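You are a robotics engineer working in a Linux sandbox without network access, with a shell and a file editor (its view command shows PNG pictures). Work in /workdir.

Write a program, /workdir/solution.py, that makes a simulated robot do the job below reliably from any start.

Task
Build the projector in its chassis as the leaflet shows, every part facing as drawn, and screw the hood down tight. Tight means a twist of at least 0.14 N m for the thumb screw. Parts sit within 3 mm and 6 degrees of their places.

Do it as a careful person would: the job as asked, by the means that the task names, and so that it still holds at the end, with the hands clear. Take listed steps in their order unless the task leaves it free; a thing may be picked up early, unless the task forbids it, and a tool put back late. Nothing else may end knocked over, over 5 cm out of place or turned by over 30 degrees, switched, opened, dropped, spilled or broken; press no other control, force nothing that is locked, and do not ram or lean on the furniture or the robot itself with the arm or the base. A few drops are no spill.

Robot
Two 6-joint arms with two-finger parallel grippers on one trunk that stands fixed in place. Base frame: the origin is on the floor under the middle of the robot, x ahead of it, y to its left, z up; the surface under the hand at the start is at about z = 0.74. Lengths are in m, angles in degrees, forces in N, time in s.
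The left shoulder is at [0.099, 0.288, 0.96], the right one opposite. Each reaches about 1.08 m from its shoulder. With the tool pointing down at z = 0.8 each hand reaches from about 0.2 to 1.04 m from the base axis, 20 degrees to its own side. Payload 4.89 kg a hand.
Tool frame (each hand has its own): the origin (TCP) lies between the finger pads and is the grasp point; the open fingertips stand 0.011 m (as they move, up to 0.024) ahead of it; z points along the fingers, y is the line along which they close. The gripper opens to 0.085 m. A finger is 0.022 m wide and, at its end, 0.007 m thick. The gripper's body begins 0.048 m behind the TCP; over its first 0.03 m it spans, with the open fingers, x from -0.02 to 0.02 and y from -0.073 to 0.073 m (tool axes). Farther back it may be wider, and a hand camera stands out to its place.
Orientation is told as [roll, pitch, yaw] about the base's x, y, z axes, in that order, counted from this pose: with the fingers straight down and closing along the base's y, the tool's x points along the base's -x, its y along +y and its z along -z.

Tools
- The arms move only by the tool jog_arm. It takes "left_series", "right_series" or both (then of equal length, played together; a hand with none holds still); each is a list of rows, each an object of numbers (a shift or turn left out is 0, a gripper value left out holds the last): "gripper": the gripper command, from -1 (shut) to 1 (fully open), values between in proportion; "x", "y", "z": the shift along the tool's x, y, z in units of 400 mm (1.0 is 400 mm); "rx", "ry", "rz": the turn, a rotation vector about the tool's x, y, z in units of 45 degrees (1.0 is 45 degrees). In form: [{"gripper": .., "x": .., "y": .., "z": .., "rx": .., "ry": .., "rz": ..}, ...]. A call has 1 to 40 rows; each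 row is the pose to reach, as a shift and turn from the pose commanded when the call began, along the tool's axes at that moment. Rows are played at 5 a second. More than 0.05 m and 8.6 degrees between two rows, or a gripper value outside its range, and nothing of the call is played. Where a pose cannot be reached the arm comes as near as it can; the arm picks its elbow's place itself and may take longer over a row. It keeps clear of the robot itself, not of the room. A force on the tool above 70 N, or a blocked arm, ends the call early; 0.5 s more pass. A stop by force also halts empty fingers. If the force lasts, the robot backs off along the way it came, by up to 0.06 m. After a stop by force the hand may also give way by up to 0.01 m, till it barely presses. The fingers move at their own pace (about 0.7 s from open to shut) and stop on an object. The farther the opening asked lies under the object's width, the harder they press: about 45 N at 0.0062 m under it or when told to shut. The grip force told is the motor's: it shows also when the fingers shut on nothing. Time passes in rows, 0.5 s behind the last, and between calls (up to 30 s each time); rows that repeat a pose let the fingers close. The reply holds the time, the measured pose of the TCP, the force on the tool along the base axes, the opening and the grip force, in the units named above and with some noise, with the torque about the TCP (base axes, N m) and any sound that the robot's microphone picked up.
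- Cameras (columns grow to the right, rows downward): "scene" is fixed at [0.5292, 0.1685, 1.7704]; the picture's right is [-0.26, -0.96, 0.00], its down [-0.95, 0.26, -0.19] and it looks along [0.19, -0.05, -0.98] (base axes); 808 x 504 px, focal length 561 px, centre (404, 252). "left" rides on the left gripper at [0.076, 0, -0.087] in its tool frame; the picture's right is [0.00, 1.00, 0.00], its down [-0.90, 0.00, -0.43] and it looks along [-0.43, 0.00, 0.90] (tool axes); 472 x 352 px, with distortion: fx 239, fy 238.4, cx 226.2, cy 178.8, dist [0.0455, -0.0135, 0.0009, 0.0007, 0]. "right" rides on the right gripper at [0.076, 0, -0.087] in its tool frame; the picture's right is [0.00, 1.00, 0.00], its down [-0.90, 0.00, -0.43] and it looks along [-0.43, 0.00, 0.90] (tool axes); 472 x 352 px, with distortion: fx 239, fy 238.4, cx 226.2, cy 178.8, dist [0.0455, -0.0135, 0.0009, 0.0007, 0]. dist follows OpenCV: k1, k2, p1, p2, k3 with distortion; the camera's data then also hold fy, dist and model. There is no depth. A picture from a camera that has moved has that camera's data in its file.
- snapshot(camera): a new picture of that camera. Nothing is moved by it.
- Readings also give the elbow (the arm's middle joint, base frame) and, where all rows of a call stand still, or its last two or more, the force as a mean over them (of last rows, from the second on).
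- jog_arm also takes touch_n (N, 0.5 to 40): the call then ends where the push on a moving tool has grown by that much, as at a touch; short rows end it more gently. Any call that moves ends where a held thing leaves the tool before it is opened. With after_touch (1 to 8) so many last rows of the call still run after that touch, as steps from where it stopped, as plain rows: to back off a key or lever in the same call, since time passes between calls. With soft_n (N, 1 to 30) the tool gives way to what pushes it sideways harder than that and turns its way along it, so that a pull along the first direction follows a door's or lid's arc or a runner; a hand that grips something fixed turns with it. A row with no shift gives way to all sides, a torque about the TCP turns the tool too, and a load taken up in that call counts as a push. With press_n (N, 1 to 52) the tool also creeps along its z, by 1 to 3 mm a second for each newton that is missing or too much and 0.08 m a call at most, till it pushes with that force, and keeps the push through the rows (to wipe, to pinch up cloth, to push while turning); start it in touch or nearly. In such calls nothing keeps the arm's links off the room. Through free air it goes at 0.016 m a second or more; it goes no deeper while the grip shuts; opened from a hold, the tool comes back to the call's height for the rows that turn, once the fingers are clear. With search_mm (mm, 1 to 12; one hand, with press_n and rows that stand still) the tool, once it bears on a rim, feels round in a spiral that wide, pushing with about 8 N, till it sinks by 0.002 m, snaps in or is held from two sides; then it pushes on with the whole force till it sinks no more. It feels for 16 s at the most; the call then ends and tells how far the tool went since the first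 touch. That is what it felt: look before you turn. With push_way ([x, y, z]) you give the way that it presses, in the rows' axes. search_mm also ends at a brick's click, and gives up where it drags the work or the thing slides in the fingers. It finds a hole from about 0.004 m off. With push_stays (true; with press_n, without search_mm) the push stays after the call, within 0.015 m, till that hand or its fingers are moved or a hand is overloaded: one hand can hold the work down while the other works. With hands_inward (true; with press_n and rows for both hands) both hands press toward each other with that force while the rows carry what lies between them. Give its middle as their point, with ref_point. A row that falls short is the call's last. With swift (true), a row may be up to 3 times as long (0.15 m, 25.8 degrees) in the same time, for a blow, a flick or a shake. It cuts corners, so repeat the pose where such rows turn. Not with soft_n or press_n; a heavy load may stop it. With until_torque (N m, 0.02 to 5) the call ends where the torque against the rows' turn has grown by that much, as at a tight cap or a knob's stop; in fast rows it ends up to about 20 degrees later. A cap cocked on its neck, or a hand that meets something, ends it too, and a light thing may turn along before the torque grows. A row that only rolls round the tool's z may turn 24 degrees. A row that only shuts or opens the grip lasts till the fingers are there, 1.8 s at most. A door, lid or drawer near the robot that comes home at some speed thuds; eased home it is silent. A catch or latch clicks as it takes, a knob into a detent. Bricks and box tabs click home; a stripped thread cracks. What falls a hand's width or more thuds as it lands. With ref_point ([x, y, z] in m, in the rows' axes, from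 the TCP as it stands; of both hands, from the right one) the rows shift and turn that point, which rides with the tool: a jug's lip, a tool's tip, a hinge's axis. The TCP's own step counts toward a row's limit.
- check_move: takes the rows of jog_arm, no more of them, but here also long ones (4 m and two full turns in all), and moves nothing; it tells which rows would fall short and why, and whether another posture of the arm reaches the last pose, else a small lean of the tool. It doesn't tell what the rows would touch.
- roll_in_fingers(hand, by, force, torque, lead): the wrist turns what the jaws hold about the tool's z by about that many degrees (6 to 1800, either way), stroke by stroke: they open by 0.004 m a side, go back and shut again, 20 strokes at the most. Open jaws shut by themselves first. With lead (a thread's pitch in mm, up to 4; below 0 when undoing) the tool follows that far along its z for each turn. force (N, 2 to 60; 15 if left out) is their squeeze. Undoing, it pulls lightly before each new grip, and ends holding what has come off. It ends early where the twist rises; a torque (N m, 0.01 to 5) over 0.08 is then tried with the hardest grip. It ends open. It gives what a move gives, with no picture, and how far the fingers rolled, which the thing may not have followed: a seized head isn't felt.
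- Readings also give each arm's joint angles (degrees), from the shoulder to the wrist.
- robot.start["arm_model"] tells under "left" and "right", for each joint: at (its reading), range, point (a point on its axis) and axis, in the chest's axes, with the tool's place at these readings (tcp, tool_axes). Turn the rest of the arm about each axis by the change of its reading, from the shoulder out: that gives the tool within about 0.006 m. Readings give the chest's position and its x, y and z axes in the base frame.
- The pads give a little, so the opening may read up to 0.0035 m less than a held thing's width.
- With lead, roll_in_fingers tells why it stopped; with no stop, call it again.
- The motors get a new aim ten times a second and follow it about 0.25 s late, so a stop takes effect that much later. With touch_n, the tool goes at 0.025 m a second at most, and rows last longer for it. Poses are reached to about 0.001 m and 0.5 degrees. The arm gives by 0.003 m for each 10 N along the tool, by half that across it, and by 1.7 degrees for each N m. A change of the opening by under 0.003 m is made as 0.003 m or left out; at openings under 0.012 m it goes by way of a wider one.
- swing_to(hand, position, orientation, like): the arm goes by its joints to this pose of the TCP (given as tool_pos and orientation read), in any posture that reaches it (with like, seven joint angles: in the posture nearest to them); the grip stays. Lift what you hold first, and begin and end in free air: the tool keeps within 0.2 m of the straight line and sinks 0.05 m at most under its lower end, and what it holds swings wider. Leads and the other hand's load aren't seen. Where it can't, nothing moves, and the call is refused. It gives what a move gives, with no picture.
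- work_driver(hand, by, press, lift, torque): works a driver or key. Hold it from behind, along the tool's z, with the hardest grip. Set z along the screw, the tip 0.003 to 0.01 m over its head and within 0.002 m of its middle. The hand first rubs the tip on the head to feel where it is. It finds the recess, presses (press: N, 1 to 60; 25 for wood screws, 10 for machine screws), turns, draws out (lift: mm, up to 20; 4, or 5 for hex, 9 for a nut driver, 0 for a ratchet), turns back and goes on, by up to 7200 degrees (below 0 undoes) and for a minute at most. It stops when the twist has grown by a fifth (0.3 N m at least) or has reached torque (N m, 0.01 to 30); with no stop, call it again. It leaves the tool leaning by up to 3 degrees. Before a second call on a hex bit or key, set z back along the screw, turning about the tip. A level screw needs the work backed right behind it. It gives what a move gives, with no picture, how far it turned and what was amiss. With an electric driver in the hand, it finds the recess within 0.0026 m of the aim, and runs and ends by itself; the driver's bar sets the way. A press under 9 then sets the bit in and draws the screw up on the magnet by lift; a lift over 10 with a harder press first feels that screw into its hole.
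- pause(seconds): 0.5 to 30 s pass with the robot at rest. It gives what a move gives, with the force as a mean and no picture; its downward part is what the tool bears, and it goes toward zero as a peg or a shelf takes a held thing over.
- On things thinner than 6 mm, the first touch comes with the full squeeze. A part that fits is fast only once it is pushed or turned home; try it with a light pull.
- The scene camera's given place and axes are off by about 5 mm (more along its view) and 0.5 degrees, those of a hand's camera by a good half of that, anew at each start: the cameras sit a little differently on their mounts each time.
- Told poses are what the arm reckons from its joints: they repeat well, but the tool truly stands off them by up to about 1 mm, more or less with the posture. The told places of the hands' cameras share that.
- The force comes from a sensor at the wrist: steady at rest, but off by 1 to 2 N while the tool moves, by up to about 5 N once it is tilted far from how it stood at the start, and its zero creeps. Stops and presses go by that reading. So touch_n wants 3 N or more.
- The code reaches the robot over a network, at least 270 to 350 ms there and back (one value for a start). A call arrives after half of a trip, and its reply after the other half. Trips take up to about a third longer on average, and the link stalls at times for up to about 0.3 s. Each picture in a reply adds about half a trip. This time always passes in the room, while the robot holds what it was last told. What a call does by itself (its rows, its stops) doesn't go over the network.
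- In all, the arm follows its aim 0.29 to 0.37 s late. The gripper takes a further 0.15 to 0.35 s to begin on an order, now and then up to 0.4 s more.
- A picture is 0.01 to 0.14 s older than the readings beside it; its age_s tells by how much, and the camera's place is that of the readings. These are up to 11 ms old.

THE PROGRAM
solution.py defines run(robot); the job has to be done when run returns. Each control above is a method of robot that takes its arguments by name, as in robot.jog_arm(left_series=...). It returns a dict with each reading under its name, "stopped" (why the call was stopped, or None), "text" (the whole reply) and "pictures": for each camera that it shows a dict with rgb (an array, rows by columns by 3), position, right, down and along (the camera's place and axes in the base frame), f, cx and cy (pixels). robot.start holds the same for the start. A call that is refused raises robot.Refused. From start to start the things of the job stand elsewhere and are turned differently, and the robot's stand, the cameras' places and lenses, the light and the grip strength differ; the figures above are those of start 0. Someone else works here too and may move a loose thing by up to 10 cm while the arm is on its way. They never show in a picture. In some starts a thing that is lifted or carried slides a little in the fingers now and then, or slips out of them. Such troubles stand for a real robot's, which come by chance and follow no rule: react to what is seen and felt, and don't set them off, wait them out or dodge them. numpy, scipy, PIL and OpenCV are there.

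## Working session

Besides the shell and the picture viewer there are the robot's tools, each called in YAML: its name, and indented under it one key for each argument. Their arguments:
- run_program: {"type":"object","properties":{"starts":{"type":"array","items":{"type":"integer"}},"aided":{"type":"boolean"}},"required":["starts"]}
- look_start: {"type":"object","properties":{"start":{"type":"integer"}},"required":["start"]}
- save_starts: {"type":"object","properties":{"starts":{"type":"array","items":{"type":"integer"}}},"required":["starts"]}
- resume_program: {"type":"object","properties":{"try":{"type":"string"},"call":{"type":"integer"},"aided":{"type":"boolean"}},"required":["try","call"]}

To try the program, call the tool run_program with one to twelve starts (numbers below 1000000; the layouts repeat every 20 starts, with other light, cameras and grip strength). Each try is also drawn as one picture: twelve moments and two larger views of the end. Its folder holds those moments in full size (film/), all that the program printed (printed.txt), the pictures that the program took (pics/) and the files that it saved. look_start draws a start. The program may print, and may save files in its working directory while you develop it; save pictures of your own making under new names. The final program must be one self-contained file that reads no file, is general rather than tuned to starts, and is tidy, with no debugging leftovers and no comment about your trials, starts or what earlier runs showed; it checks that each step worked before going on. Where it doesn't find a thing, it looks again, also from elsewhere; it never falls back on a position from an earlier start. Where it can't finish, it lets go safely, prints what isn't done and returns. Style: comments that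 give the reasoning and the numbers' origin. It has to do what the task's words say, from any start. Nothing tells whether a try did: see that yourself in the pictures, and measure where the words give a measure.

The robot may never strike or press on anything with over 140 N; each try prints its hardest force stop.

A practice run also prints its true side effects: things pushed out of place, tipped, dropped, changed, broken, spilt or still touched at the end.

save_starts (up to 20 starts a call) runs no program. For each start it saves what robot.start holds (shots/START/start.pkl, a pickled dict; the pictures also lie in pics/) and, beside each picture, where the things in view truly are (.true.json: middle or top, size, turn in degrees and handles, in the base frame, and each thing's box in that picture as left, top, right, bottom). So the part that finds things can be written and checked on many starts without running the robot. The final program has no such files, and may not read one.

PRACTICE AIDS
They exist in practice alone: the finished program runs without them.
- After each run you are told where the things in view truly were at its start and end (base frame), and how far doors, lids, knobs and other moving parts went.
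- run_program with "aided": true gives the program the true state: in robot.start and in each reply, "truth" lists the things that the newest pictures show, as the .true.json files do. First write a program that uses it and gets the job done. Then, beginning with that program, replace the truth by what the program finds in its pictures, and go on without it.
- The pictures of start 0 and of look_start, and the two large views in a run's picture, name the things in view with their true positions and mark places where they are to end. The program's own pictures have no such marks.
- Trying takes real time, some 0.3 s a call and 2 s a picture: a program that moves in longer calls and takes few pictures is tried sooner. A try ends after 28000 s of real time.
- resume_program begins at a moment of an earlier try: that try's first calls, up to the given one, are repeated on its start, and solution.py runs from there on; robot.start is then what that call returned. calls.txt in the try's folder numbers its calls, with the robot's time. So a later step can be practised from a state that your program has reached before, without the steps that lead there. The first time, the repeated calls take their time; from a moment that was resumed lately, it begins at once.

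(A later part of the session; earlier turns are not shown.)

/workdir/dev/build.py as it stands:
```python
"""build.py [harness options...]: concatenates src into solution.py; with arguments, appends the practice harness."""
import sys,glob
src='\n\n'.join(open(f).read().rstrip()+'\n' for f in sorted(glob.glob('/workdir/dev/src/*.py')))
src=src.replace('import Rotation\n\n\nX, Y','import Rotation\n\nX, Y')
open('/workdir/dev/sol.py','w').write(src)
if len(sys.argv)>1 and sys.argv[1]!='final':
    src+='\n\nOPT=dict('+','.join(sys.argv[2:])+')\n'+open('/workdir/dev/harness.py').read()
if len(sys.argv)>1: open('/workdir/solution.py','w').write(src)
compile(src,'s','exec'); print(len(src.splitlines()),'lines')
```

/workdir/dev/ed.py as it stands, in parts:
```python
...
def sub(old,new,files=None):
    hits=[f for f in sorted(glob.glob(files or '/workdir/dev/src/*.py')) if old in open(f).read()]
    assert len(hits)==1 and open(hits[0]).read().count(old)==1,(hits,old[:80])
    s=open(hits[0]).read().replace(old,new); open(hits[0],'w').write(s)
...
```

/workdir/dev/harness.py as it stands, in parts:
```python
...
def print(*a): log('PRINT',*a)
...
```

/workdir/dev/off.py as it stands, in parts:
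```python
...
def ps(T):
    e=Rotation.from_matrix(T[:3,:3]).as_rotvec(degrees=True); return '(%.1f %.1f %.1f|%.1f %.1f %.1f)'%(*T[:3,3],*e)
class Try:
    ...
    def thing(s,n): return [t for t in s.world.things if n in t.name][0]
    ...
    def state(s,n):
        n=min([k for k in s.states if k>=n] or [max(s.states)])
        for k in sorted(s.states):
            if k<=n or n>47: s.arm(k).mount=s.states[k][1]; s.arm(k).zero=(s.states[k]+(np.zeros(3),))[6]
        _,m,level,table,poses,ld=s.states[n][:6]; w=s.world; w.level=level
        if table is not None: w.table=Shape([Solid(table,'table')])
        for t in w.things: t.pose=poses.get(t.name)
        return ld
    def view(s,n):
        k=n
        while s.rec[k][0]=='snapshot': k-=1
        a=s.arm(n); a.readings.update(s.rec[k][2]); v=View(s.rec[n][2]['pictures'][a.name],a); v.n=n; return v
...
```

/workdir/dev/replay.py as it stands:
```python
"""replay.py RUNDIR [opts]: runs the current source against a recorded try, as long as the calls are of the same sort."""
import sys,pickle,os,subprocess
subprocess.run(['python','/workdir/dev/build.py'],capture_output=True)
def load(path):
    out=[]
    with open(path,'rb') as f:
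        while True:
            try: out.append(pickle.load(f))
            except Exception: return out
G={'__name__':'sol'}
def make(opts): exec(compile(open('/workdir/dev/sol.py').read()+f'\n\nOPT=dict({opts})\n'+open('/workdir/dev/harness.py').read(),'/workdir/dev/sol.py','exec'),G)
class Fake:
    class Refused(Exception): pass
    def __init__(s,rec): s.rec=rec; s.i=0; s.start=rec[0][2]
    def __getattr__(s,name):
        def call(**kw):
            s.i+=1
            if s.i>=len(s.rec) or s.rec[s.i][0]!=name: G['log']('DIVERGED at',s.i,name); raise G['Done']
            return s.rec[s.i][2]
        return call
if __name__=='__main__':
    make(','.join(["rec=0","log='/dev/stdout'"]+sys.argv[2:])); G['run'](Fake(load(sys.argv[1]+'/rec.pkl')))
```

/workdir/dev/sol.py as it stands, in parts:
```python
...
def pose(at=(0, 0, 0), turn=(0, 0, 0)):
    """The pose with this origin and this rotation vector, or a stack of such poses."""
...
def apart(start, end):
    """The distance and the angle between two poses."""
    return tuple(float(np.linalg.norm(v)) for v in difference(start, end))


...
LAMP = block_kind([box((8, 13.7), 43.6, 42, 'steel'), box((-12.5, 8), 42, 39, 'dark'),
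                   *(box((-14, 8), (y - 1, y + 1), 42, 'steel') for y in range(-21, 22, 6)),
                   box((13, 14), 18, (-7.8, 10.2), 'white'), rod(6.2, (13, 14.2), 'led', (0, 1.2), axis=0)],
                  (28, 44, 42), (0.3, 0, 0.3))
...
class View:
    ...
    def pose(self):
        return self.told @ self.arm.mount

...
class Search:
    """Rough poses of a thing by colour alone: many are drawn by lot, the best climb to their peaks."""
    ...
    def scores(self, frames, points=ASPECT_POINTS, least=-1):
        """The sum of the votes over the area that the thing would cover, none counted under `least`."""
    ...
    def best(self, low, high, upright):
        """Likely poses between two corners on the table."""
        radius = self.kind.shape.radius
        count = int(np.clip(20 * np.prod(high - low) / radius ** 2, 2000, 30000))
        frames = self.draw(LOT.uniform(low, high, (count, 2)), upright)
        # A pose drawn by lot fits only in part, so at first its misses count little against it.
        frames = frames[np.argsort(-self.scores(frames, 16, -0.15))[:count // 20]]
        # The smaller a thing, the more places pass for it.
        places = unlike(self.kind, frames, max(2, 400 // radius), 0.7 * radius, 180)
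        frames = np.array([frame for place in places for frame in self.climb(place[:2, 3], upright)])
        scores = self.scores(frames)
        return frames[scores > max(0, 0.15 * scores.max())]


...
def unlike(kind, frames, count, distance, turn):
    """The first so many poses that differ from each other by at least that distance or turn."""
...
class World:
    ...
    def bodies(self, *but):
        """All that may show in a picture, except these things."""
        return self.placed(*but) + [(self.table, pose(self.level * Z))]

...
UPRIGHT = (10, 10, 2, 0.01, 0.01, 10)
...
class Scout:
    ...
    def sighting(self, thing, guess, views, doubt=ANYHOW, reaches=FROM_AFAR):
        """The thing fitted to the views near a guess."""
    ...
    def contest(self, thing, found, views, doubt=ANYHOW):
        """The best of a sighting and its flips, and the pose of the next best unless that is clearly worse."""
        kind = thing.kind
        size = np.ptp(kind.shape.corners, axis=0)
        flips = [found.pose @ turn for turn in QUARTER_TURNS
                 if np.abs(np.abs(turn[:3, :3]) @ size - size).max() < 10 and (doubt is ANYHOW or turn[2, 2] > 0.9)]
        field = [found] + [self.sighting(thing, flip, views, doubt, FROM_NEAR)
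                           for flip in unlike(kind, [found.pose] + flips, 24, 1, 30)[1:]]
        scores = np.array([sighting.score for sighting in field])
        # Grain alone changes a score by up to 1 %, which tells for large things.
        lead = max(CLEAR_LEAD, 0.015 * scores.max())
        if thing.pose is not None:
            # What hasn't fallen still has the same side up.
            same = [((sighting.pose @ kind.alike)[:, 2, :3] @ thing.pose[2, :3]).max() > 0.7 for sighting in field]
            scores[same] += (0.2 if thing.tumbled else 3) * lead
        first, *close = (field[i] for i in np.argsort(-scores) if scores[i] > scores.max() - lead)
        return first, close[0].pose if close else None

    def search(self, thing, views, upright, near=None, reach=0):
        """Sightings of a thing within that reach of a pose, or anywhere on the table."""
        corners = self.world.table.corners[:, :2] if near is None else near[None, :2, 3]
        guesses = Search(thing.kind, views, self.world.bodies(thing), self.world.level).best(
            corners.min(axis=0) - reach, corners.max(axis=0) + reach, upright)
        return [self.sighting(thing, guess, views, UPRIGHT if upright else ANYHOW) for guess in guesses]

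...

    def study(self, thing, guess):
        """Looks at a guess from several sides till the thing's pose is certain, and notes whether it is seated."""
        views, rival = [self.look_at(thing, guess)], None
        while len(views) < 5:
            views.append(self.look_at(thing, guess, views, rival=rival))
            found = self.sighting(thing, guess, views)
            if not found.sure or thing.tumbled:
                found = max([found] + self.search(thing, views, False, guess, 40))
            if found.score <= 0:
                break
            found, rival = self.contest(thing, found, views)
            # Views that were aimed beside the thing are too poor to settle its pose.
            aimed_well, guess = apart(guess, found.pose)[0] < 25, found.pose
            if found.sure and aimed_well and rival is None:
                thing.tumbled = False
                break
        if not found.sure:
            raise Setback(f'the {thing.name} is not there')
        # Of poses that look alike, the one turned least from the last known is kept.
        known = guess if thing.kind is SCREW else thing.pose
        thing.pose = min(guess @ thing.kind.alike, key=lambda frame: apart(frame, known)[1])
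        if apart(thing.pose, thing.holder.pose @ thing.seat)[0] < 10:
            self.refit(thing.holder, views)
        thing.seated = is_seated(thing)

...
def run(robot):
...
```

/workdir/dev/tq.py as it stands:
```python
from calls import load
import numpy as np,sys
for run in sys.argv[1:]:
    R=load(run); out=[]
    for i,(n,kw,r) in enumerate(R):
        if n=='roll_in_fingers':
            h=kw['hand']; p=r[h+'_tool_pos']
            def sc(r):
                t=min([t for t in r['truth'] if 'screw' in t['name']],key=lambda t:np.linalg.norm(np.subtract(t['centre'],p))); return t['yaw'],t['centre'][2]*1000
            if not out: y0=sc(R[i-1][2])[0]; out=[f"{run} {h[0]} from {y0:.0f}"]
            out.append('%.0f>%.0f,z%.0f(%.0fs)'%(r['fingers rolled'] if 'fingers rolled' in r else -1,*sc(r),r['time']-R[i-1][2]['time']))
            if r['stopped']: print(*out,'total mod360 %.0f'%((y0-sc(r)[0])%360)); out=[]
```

```bash
cd /workdir/dev; export OMP_NUM_THREADS=1; for d in /workdir/runs/0{14,15,16,17,18,19,20,21,24}_*; do grep -E "^\[.*\]     leaflet" $d/log.txt | sed -e 's/.*ERR/ERR/; s/ tilt.*/)/' | tr '\n' ' '; done; echo; cat > t98.py <<'E'
from off import *
t=Try('024:98'); ks=sorted(t.states)
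t.state(96); w=t.world; sc=t.scout
views=[t.view(n) for n in ks[:10]]
lamp=t.thing('lamp')
T=pose((612,479,761),38.6*Z)
s=sc.sighting(lamp,T,views,UPRIGHT); print('true lamp',ps(s.pose),s.score,s.votes,s.share,s.worst)
S=Search(LAMP,views,w.bodies(lamp),w.level); print('colour score',S.scores(s.pose[None]),S.scores(s.pose[None],16,-.15))
for f in sc.search(lamp,views,True): print(ps(f.pose),'%.0f %.2f %.2f %.2f'%(f.score,f.votes,f.share,f.worst), S.scores(f.pose[None]))
L=w.leaflet
for g in (L.pose,pose((904,50,740),-98.8*Z)):
    s=sc.sighting(L,g,views,UPRIGHT); print('leaflet',ps(s.pose),s.score,s.votes,s.share,s.worst)
for f in sc.search(L,views,True): print(ps(f.pose),'%.0f %.2f %.2f %.2f'%(f.score,f.votes,f.share,f.worst))
E
python t98.py
```

```text
ERR(2.8 2.4 -0.5 yaw 0) ERR(-2.0 -3.1 4.1 yaw 0) ERR(-1.3 2.4 2.7 yaw -0) ERR(1.1 -1.6 3.6 yaw -0) ERR(-6.2 0.7 6.8 yaw -0) ERR(-0.7 -2.3 2.0 yaw -0) ERR(-0.3 -0.3 0.9 yaw -0) ERR(6.6 -2.1 -0.0 yaw 0) ERR(0.8 2.5 1.9 yaw -1) ERR(3.6 -0.6 4.4 yaw -0) ERR(-1.2 -2.2 4.4 yaw 0) ERR(1.5 -3.7 0.2 yaw -1) ERR(-0.4 2.4 7.6 yaw 0) ERR(-3.6 -1.3 6.0 yaw -0) ERR(0.1 0.1 4.2 yaw 0) ERR(-1.6 0.8 -2.1 yaw 1) ERR(0.0 -0.3 3.3 yaw -0) ERR(-0.7 0.0 2.5 yaw 0) ERR(0.2 -0.6 3.2 yaw 0) ERR(0.9 -1.4 3.7 yaw -1) ERR(0.8 0.8 3.2 yaw -0) ERR(-0.4 -1.2 2.4 yaw 0) ERR(0.0 -0.7 1.9 yaw -0) ERR(1.6 -0.4 5.0 yaw 0) ERR(-4.3 0.4 -2.1 yaw 0) ERR(0.6 -0.2 2.9 yaw -0) ERR(0.9 -0.2 2.6 yaw 0) ERR(-0.6 -2.3 3.7 yaw -1) ERR(1.5 2.0 2.6 yaw 0) ERR(0.3 -1.0 3.2 yaw 0) ERR(-0.4 -0.1 2.8 yaw -0) ERR(1.1 0.3 2.9 yaw -0) ERR(0.2 0.5 2.5 yaw -0) ERR(0.3 0.2 4.0 yaw -0) ERR(-0.1 -0.9 2.4 yaw 0) ERR(0.3 0.8 3.1 yaw 0) ERR(0.2 0.6 2.3 yaw -0) ERR(1.3 -1.8 3.6 yaw -0) ERR(0.0 -0.1 3.2 yaw -0) ERR(-0.7 -0.2 2.8 yaw 0) ERR(0.3 -0.6 2.9 yaw 0) ERR(1.0 -1.5 4.2 yaw -0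) ERR(0.8 0.9 2.7 yaw -0) ERR(-0.7 0.6 2.0 yaw 0) ERR(0.5 0.1 2.5 yaw -0) ERR(0.7 -0.2 3.1 yaw 0) ERR(-0.0 -0.2 3.2 yaw -0) ERR(-0.6 0.3 2.7 yaw 0) ERR(0.4 -0.6 2.5 yaw 0) ERR(0.7 -1.5 3.8 yaw -0) ERR(-0.1 -0.8 2.5 yaw -0) ERR(1.5 -0.3 5.1 yaw 0) ERR(0.5 -0.3 3.5 yaw 0) ERR(-0.7 0.1 2.9 yaw -0) ERR(1.1 -1.4 3.0 yaw -0) ERR(-0.2 0.8 2.9 yaw -0) ERR(-3.4 -0.1 -1.0 yaw -0) ERR(-0.6 0.9 3.1 yaw -0) ERR(-1.2 0.5 -1.6 yaw 0) ERR(0.7 0.7 3.1 yaw 0) ERR(0.5 -0.7 2.9 yaw -0) ERR(0.3 -0.1 3.0 yaw -0) ERR(-0.8 -0.5 2.8 yaw 0) ERR(0.1 -0.8 2.4 yaw -0) ERR(0.1 -0.6 3.2 yaw 0) ERR(1.8 0.3 2.0 yaw 0) ERR(-5.0 0.3 -2.4 yaw 0) ERR(0.6 0.7 2.4 yaw -0) ERR(-4.0 -0.1 -4.6 yaw 0) ERR(-0.5 -0.7 2.7 yaw 0) ERR(-0.5 0.7 2.6 yaw 0) ERR(0.6 -0.9 3.2 yaw -0) ERR(-1.0 1.8 4.7 yaw -0) ERR(-0.0 0.5 3.6 yaw -0) ERR(-0.6 -0.6 1.5 yaw 0) 
true lamp (611.6 478.6 760.8|0.0 0.0 38.8) 11926.30379617746 0.6158187533968114 0.9459568633904658 0.9398717334335548
colour score [2962.41] [3008.91]
(848.4 241.6 760.7|-0.0 -0.0 170.5) 1369 0.51 0.34 0.27 [6650.22]
(846.6 247.8 760.0|-0.0 0.0 136.8) -1529 0.46 0.28 0.21 [5734.41]
(842.7 239.4 761.5|-0.0 -0.0 136.4) -805 0.48 0.31 0.28 [6079.21]
(845.4 240.1 762.8|-0.0 0.0 -3.7) -3517 0.46 0.29 0.21 [5963.21]
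(842.9 233.0 763.8|-0.0 -0.0 -12.6) -2755 0.48 0.29 0.20 [5848.58]
(847.7 252.0 757.4|0.0 -0.0 -27.7) -2709 0.43 0.32 0.26 [5243.69]
(851.4 257.4 760.5|-0.0 -0.0 -68.5) -3834 0.37 0.27 0.15 [5019.5]
(844.4 236.9 760.1|0.0 -0.0 -148.0) -482 0.45 0.28 0.21 [5578.16]
(849.1 243.3 758.3|-0.0 -0.0 47.9) -3323 0.36 0.31 0.24 [4926.14]
(841.0 226.6 762.3|-0.0 0.0 168.5) 1515 0.54 0.33 0.23 [6592.82]
(845.9 228.5 760.9|0.0 -0.0 170.3) 2543 0.53 0.37 0.36 [6763.48]
(843.4 229.0 761.2|-0.0 -0.0 -1.0) -2780 0.49 0.29 0.26 [6313.27]
(842.2 224.0 762.4|0.0 -0.0 4.4) -1956 0.48 0.31 0.27 [6329.29]
(842.7 222.3 764.1|0.0 0.0 -21.7) -996 0.50 0.33 0.28 [5686.11]
(837.4 216.3 761.2|-0.0 0.0 151.8) 1556 0.53 0.35 0.30 [5886.77]
(841.5 210.4 759.1|0.0 -0.0 -9.1) -100 0.50 0.34 0.29 [5610.89]
(844.2 231.8 760.5|0.0 0.0 42.8) -3458 0.37 0.30 0.28 [4886.88]
(846.9 218.8 761.6|-0.0 0.0 93.3) -2751 0.39 0.31 0.25 [4430.29]
(838.6 202.0 760.4|-0.0 -0.0 -8.3) -1608 0.47 0.32 0.24 [5533.66]
(836.5 196.4 760.0|-0.0 -0.0 166.7) -466 0.48 0.29 0.26 [5345.84]
(836.5 190.4 759.1|-0.0 -0.0 -8.9) -1804 0.44 0.32 0.26 [5137.1]
(835.1 201.1 760.1|-0.0 -0.0 150.4) -150 0.49 0.31 0.27 [5281.35]
(832.7 194.9 760.1|-0.0 0.0 158.1) -1150 0.48 0.28 0.24 [4989.65]
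(834.3 189.2 758.9|0.0 0.0 170.8) -1067 0.47 0.28 0.24 [5062.93]
(835.2 202.2 759.3|0.0 -0.0 -35.5) -2174 0.46 0.30 0.26 [5154.65]
(835.5 180.8 759.8|-0.0 -0.0 -13.4) -2527 0.41 0.30 0.23 [4384.12]
(846.1 210.3 759.5|0.0 0.0 78.8) -2506 0.37 0.31 0.28 [4502.29]
(822.3 129.9 761.4|-0.0 -0.0 162.4) -1817 0.40 0.29 0.26 [3890.59]
(819.1 120.2 759.8|-0.0 -0.0 159.5) -1500 0.38 0.29 0.26 [3986.49]
(817.7 90.2 758.4|-0.0 -0.0 158.7) -3494 0.30 0.28 0.20 [3686.49]
(820.3 101.3 759.9|-0.0 -0.0 153.3) -2378 0.31 0.29 0.24 [3779.65]
(827.6 115.3 759.1|-0.0 -0.0 -162.6) -3252 0.30 0.27 0.23 [3874.1]
(823.9 112.6 758.3|0.0 -0.0 -12.4) -4230 0.31 0.29 0.25 [3555.87]
(815.1 104.8 756.4|0.0 0.0 17.5) -6833 0.26 0.26 0.24 [2849.]
(820.0 119.2 759.0|-0.0 0.0 -43.7) -3777 0.31 0.29 0.21 [3558.88]
(819.4 117.0 762.4|-0.0 -0.0 132.1) -3688 0.33 0.29 0.25 [3301.63]
(834.1 191.1 761.4|-0.0 0.0 170.4) -1182 0.47 0.29 0.26 [4990.26]
(835.8 182.4 759.7|0.0 0.0 -32.1) -2701 0.41 0.29 0.28 [4203.89]
(829.2 162.8 762.7|-0.0 -0.0 171.0) -1529 0.38 0.31 0.25 [3882.04]
(816.5 87.2 758.4|0.0 -0.0 -169.5) -4902 0.28 0.25 0.15 [4188.88]
(816.8 108.6 759.4|-0.0 0.0 166.8) -1941 0.35 0.29 0.25 [4133.93]
(819.2 92.9 756.9|-0.0 -0.0 154.1) -3445 0.30 0.28 0.22 [3788.39]
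(818.4 98.9 756.3|-0.0 -0.0 8.2) -6528 0.28 0.27 0.24 [3336.39]
(818.7 88.6 756.7|-0.0 -0.0 -13.1) -5659 0.26 0.29 0.20 [3352.32]
(809.3 74.0 760.7|-0.0 0.0 137.6) -6882 0.24 0.26 0.22 [3065.41]
(816.0 81.2 758.0|0.0 -0.0 1.9) -7223 0.24 0.27 0.19 [2732.29]
(817.6 63.9 760.2|-0.0 0.0 115.3) -8223 0.18 0.25 0.16 [2105.71]
(818.5 82.9 757.8|0.0 0.0 57.0) -8378 0.15 0.27 0.19 [1948.63]
(842.9 221.9 762.3|-0.0 0.0 176.0) 1835 0.53 0.34 0.27 [6192.32]
(842.4 223.1 761.6|0.0 0.0 4.1) -2163 0.49 0.30 0.26 [6355.32]
(841.3 222.3 760.9|-0.0 -0.0 159.1) 2164 0.56 0.36 0.31 [6209.37]
(843.8 235.5 761.9|0.0 -0.0 -7.5) -2580 0.48 0.30 0.20 [6028.71]
(840.8 211.3 759.3|-0.0 -0.0 179.7) 1061 0.53 0.32 0.30 [5856.73]
(842.4 219.7 763.4|0.0 0.0 -21.6) -295 0.51 0.34 0.28 [5790.69]
(838.2 202.0 760.4|-0.0 -0.0 -8.6) -1543 0.47 0.32 0.26 [5454.37]
(840.0 219.1 762.0|0.0 0.0 33.4) -3412 0.40 0.31 0.27 [4686.23]
(838.9 204.5 759.6|0.0 0.0 -134.5) -1347 0.41 0.31 0.23 [4425.93]
(845.8 209.4 759.2|0.0 0.0 76.2) -2413 0.36 0.31 0.30 [4196.63]
(811.1 22.4 759.0|-0.0 -0.0 169.8) -3411 0.22 0.30 0.25 [3221.41]
(810.5 44.0 762.7|0.0 -0.0 -173.0) -4909 0.22 0.29 0.25 [2783.78]
(809.9 34.1 761.7|0.0 0.0 -173.0) -5998 0.22 0.26 0.24 [2980.99]
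(813.5 70.1 760.5|-0.0 -0.0 -16.5) -8271 0.22 0.27 0.25 [2899.34]
(812.6 62.1 759.5|-0.0 -0.0 -19.7) -8757 0.19 0.27 0.25 [2799.57]
(809.5 19.3 759.4|0.0 -0.0 5.0) -9854 0.16 0.26 0.20 [2789.89]
(809.5 37.8 763.2|0.0 -0.0 5.0) -11263 0.16 0.25 0.21 [2310.66]
(799.3 8.1 763.1|0.0 -0.0 148.6) -3784 0.22 0.31 0.29 [2960.13]
(805.8 11.6 758.5|0.0 -0.0 -173.3) -4967 0.22 0.25 0.21 [3213.86]
(796.3 2.4 763.2|0.0 -0.0 151.5) -4528 0.21 0.30 0.25 [2811.12]
(807.1 -2.4 758.0|-0.0 -0.0 176.7) -4117 0.19 0.30 0.25 [2762.45]
(805.4 12.7 758.5|-0.0 -0.0 10.7) -9541 0.16 0.26 0.19 [2731.57]
(850.6 251.6 759.0|-0.0 0.0 170.0) 1523 0.48 0.34 0.28 [6224.86]
(848.5 254.9 758.7|-0.0 0.0 133.1) -1762 0.42 0.29 0.25 [5747.75]
(848.4 248.2 760.1|-0.0 0.0 -4.7) -4036 0.44 0.29 0.21 [5938.09]
(850.7 256.9 760.5|-0.0 -0.0 -65.7) -4036 0.38 0.27 0.16 [5124.19]
(848.9 255.2 760.2|0.0 0.0 -38.8) -3001 0.40 0.31 0.26 [5187.39]
(816.2 85.1 760.3|0.0 0.0 -172.3) -4843 0.27 0.26 0.16 [3953.39]
(817.8 93.6 756.3|-0.0 0.0 157.3) -3687 0.31 0.27 0.24 [3651.11]
(814.0 80.5 760.3|-0.0 0.0 144.1) -4301 0.28 0.26 0.17 [3509.17]
(814.9 52.4 761.9|-0.0 -0.0 178.7) -4031 0.21 0.31 0.25 [3119.49]
(818.3 87.3 756.8|-0.0 -0.0 -18.4) -6105 0.26 0.28 0.21 [3648.03]
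(814.6 60.4 761.2|-0.0 -0.0 -172.4) -4878 0.23 0.29 0.23 [3436.14]
(816.2 77.4 760.7|-0.0 -0.0 -18.2) -7890 0.22 0.28 0.16 [3032.88]
leaflet (916.2 45.3 741.7|-0.0 -0.0 -103.2) 429031.91071650566 0.9362787966287408 0.40315936973741145 0.24796756950716684
leaflet (904.6 50.1 742.5|-0.0 0.0 -99.2) 463920.7545385591 0.9419546692952051 0.9123367897954655 0.6269434516794863
(904.6 50.1 742.5|-0.0 0.0 -99.2) 463927 0.94 0.91 0.63
(927.2 52.4 739.8|0.0 -0.0 73.7) 326927 0.93 0.32 0.17
(945.5 48.1 742.4|-0.0 0.0 -81.1) 410215 0.89 0.24 0.13
(969.7 75.2 740.3|-0.0 -0.0 -135.4) 350110 0.89 0.16 0.08
(1008.2 69.4 739.4|0.0 -0.0 26.7) 297377 0.91 0.17 0.15
```

```bash
cd /workdir/dev; export OMP_NUM_THREADS=1; cp -r src out/src_ctx7_start; cat ed.py; python - <<'E'
from ed import *
sub("""        # The smaller a thing, the more places pass for it.
        places = unlike(self.kind, frames, max(2, 400 // radius), 0.7 * radius, 180)
""","""        # The smaller a thing, the more places pass for it. One long stripe of a like colour
        # could take up all the best ones, so some that lie far apart are added.
        count = max(2, 400 // radius)
        near, far = (unlike(self.kind, frames, count * share, spacing * radius, 180)
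                     for share, spacing in ((1, 0.7), (0.5, 4)))
        places = unlike(self.kind, near + far, 2 * count, 0.7 * radius, 180)
""")
E
cat >> t98.py <<'E'
E
sed -i 's/^for f in sc.search(lamp,views,True):/for f in sorted(sc.search(lamp,views,True))[-3:]:/' t98.py; time python t98.py
cat > s4.py <<'E'
"""Tall things after the calibration: share of edges, and what searching again gives."""
from off import *
import time
from multiprocessing import Pool
def one(run):
    t=Try(run); ks=sorted(t.states); w=t.world; sc=t.scout
    t.state(min(k for k in ks if t.states[k][4].get('rack') is not None or k>=53)); views=[t.view(n) for n in ks[:10]]; out=[]
    for x in w.things:
        if x not in (w.jig,w.chassis,w.leaflet,w.hood,w.bin): x.pose=None
    for th in (w.leaflet,w.hood,w.bin):
        if th.pose is None: out.append(th.name+' none'); continue
        s=sc.sighting(th,th.pose,views,UPRIGHT); o='%s %.2f'%(th.name,s.share)
        if s.share<.7:
            t0=time.process_time(); b=max([s]+sc.search(th,views,True,s.pose,50)); o+=' -> %.2f (%.0f mm %.0f deg, %.0fs)'%(b.share,*apart(b.pose,s.pose),time.process_time()-t0)
        out.append(o)
    print(run[-11:],' | '.join(out),flush=True)
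if __name__=='__main__':
    Pool(2).map(one,[d for a in sys.argv[1:] for d in sorted(glob.glob('/workdir/runs/'+a+'*'))],1)
E
time python s4.py 024 021 020
```

```text
"""from ed import sub: exact, unique replacement in dev/src."""
import glob
def sub(old,new,files=None):
    hits=[f for f in sorted(glob.glob(files or '/workdir/dev/src/*.py')) if old in open(f).read()]
    assert len(hits)==1 and open(hits[0]).read().count(old)==1,(hits,old[:80])
    s=open(hits[0]).read().replace(old,new); open(hits[0],'w').write(s)
def between(a,b,new,files=None):
    hits=[f for f in sorted(glob.glob(files or '/workdir/dev/src/*.py')) if a in open(f).read()]
    assert len(hits)==1 and open(hits[0]).read().count(a)==1,(hits,a[:80])
    s=open(hits[0]).read(); i=s.index(a); j=s.index(b,i+1) if b else len(s); open(hits[0],'w').write(s[:i]+new+s[j:])
H='/workdir/dev/harness.py'
true lamp (611.6 478.6 760.8|0.0 0.0 38.8) 11926.30379617746 0.6158187533968114 0.9459568633904658 0.9398717334335548
colour score [2962.41] [3008.91]
(611.7 478.7 760.6|0.0 0.0 -143.0) 6860 0.58 0.76 0.75 [3069.83]
(611.3 478.2 760.9|0.0 0.0 -140.6) 7267 0.57 0.78 0.78 [2913.25]
(611.6 478.6 760.8|0.0 0.0 38.8) 11928 0.62 0.95 0.94 [2962.41]
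leaflet (916.2 45.3 741.7|-0.0 -0.0 -103.2) 429031.91071650566 0.9362787966287408 0.40315936973741145 0.24796756950716684
leaflet (904.6 50.1 742.5|-0.0 0.0 -99.2) 463920.7545385591 0.9419546692952051 0.9123367897954655 0.6269434516794863
(904.6 50.1 742.5|-0.0 0.0 -99.2) 463973 0.94 0.91 0.63
(920.5 47.6 738.6|0.0 -0.0 74.0) 327587 0.92 0.21 0.10
(954.7 45.2 742.2|-0.0 -0.0 -68.2) 371778 0.85 0.18 0.11
(938.2 19.8 739.4|0.0 0.0 103.0) 289638 0.81 0.16 0.03
(1017.0 68.0 740.0|-0.0 0.0 -164.8) 314885 0.92 0.22 0.23
(1006.2 -32.0 743.7|-0.0 0.0 -9.3) 322076 0.91 0.43 0.26
(904.6 50.1 742.5|-0.0 0.0 -99.2) 463977 0.94 0.91 0.63
(938.8 41.9 741.8|0.0 0.0 70.4) 315806 0.92 0.28 0.15
(929.7 40.1 739.3|0.0 -0.0 -78.9) 408979 0.86 0.20 0.16
(987.7 26.7 741.7|0.0 0.0 -61.6) 369426 0.87 0.27 0.18
(958.8 57.8 741.7|0.0 0.0 114.2) 275106 0.82 0.21 0.11
024_start48 leaflet 0.87 | hood 0.94 | bin 0.75
024_start63 leaflet 0.95 | hood 0.97 | bin 0.61 -> 0.56 (11 mm 1 deg, 1s)
024_start90 leaflet 0.91 | hood 0.95 | bin 0.67 -> 0.67 (0 mm 0 deg, 1s)
024_start92 leaflet 0.96 | hood 0.90 | bin 0.53 -> 0.53 (0 mm 0 deg, 1s)
024_start93 leaflet 0.93 | hood 0.91 | bin 0.61 -> 0.55 (8 mm 0 deg, 1s)
024_start94 leaflet 0.97 | hood 0.85 | bin 0.72
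024_start95 leaflet 0.92 | hood 0.95 | bin 0.57 -> 0.45 (11 mm 0 deg, 1s)
024_start96 leaflet 0.92 | hood 0.97 | bin 0.57 -> 0.57 (0 mm 0 deg, 1s)
024_start99 leaflet 0.97 | hood 0.89 | bin 0.50 -> 0.48 (2 mm 0 deg, 1s)
024_start98 leaflet 0.40 -> 0.91 (13 mm 4 deg, 1s) | hood 0.88 | bin 0.46 -> 0.47 (1 mm 0 deg, 1s)
021_start80 leaflet 0.94 | hood 0.94 | bin 0.63 -> 0.42 (35 mm 1 deg, 2s)
021_start81 leaflet 0.96 | hood 0.95 | bin 0.42 -> 0.43 (1 mm 0 deg, 1s)
021_start82 leaflet 0.87 | hood 0.93 | bin 0.57 -> 0.42 (26 mm 1 deg, 1s)
021_start83 leaflet 0.94 | hood 0.97 | bin 0.46 -> 0.46 (0 mm 0 deg, 1s)
021_start85 leaflet 0.95 | hood 0.90 | bin 0.68 -> 0.67 (2 mm 0 deg, 1s)
021_start84 leaflet 0.54 -> 0.93 (4 mm 0 deg, 1s) | hood 0.93 | bin 0.43 -> 0.57 (12 mm 1 deg, 1s)
021_start86 leaflet 0.92 | hood 0.87 | bin 0.42 -> 0.42 (0 mm 0 deg, 1s)
021_start87 leaflet 0.95 | hood 0.90 | bin 0.47 -> 0.47 (0 mm 0 deg, 1s)
021_start89 leaflet 0.96 | hood 0.94 | bin 0.71
021_start88 leaflet 0.97 | hood 0.91 | bin 0.50 -> 0.51 (5 mm 1 deg, 1s)
021_start91 leaflet 0.97 | hood 0.98 | bin 0.75
021_start97 leaflet 0.96 | hood 0.90 | bin 0.68 -> 0.68 (0 mm 0 deg, 1s)
020_start26 leaflet 0.92 | hood 0.95 | bin 0.62 -> 0.62 (0 mm 0 deg, 1s)
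020_start32 leaflet 0.95 | hood 0.93 | bin 0.72
020_start28 leaflet 0.97 | hood 0.94 | bin 0.57 -> 0.57 (3 mm 1 deg, 1s)
020_start34 leaflet 0.96 | hood 0.97 | bin 0.54 -> 0.54 (0 mm 0 deg, 1s)
020_start42 leaflet 0.94 | hood 0.94 | bin 0.50 -> 0.44 (21 mm 1 deg, 1s)
020_start45 leaflet 0.94 | hood 0.94 | bin 0.64 -> 0.64 (0 mm 0 deg, 1s)
020_start51 leaflet 0.97 | hood 0.94 | bin 0.64 -> 0.61 (9 mm 0 deg, 1s)
020_start60 leaflet 0.95 | hood 0.95 | bin 0.43 -> 0.43 (11 mm 2 deg, 1s)
real	0m42.941s
user	0m41.449s
sys	0m0.284s

real	0m29.758s
user	0m51.393s
sys	0m3.508s
```

```bash
cd /workdir/dev; export OMP_NUM_THREADS=1; python - <<'E'
from ed import *
sub("""            if thing.pose is not None:
                thing.pose = self.sighting(thing, thing.pose, views, UPRIGHT).pose
        full_rack""","""            if thing.pose is not None:
                self.sharpen(thing, views)
        full_rack""")
sub("""    def study(self, thing, guess):
""","""    def sharpen(self, thing, views):
        \"\"\"Fits a roughly known thing anew. Lines printed on it can hold the fit off its edges; then it is sought.\"\"\"
        found = self.sighting(thing, thing.pose, views, UPRIGHT)
        for _ in range(3):
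            if not found.sure:
                found = max([found] + [other for other in self.search(thing, views, True, thing.pose, 50)
                                       if other.sure])
        thing.pose = found.pose

    def study(self, thing, guess):
""")
E
python replay.py /workdir/runs/024_start98 2>&1 | cut -c1-200 | tail -32; (time timeout 560 python s2.py 1 024 021) 2>&1 | cut -c1-200
```

```text
[ 24    41s c   3]   seen leaflet 10 r (929.5 44.6 741.6|-0.0 -0.0 -102.8) s417086 v0.93 e0.37 w0.10   UNSURE ERR(25.5 -5.4 0.6 yaw -4 tilt 0/0)
[ 24    41s c   6]   seen jig 10 r (635.8 71.2 740.3|-0.0 -0.0 -90.1) s161937 v0.83 e0.55 w0.41   UNSURE 
[ 24    41s c  10]   seen hood 10 r (655.6 -210.1 769.1|-0.0 -0.0 78.9) s145515 v0.99 e0.72 w0.50    ERR(-0.4 -0.1 4.0 yaw -0 tilt 0/0)
[ 24    41s c  12]   seen bin 10 r (979.9 -373.2 740.1|0.0 -0.0 0.8) s59418 v0.91 e0.41 w0.08   UNSURE 
[ 25    59s c  12] PRINT Giving up: the right arm is held up: out of reach.
[ 25    59s c  12] DIVERGED at 26 jog_arm
[ 25    59s c  12] END pics 10
/workdir/runs/024_start63 0 65s min share 0.90 []
/workdir/runs/024_start48 0 81s min share 0.85 []
/workdir/runs/024_start90 0 60s min share 0.74 []
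/workdir/runs/024_start92 0 86s min share 0.89 []
/workdir/runs/024_start93 0 63s min share 0.83 []
/workdir/runs/024_start95 0 59s min share 0.92 []
/workdir/runs/024_start94 0 83s min share 0.78 []
/workdir/runs/024_start96 0 58s min share 0.87 []
/workdir/runs/024_start99 0 78s min share 0.85 []
/workdir/runs/021_start80 0 88s min share 0.88 []
/workdir/runs/021_start81 0 89s min share 0.77 []
/workdir/runs/021_start83 0 55s min share 0.91 []
/workdir/runs/021_start82 0 98s min share 0.81 []
/workdir/runs/021_start84 0 67s min share 0.87 []
/workdir/runs/021_start85 0 57s min share 0.91 []

real	9m20.013s
user	0m0.368s
sys	0m0.077s
```

```bash
cd /workdir/dev; python tq.py 024:48 024:63 024:90 024:96 2>&1 | cut -c1-250 | tail -50; grep -il "crack" /workdir/runs/024_*/log.txt; grep -ih "sound\|thud\|heard" /workdir/runs/024_*/log.txt | cut -c1-160 | head
```

```text
024:48 r from -154 800>126,z805(53s) 800>46,z803(53s) 565>-172,z802(49s) total mod360 18
024:48 r from -172 16>-173,z802(14s) total mod360 1
024:48 r from -151 800>129,z805(54s) 800>49,z803(54s) 555>-156,z802(49s) total mod360 5
024:48 r from -156 0>-161,z802(13s) total mod360 5
024:63 l from 139 800>59,z805(52s) 800>-22,z803(51s) 559>133,z802(49s) total mod360 6
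024:63 l from 133 0>126,z802(13s) total mod360 7
024:63 l from 147 800>66,z805(53s) 800>-14,z803(52s) 559>134,z802(49s) total mod360 13
024:63 l from 134 1>132,z802(12s) total mod360 2
024:90 r from -94 800>-172,z805(52s) 800>108,z803(53s) 558>-98,z802(49s) total mod360 4
024:90 r from -98 0>-105,z802(14s) total mod360 7
024:90 r from -127 800>153,z805(53s) 800>73,z803(52s) 558>-134,z802(48s) total mod360 7
024:90 r from -134 1>-140,z802(13s) total mod360 6
024:96 l from -138 800>142,z805(52s) 800>63,z803(52s) 558>-142,z802(48s) total mod360 4
024:96 l from -142 1>-150,z802(14s) total mod360 8
024:96 l from 151 800>71,z805(52s) 800>-9,z803(52s) 558>141,z802(47s) total mod360 10
024:96 l from 141 16>136,z802(13s) total mod360 5
```

```bash
cd /workdir/dev; python build.py dev; ls -la ../solution.py
```

```text
2086 lines
-rw-r--r-- 1 agent agent 109825 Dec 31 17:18 ../solution.py
```

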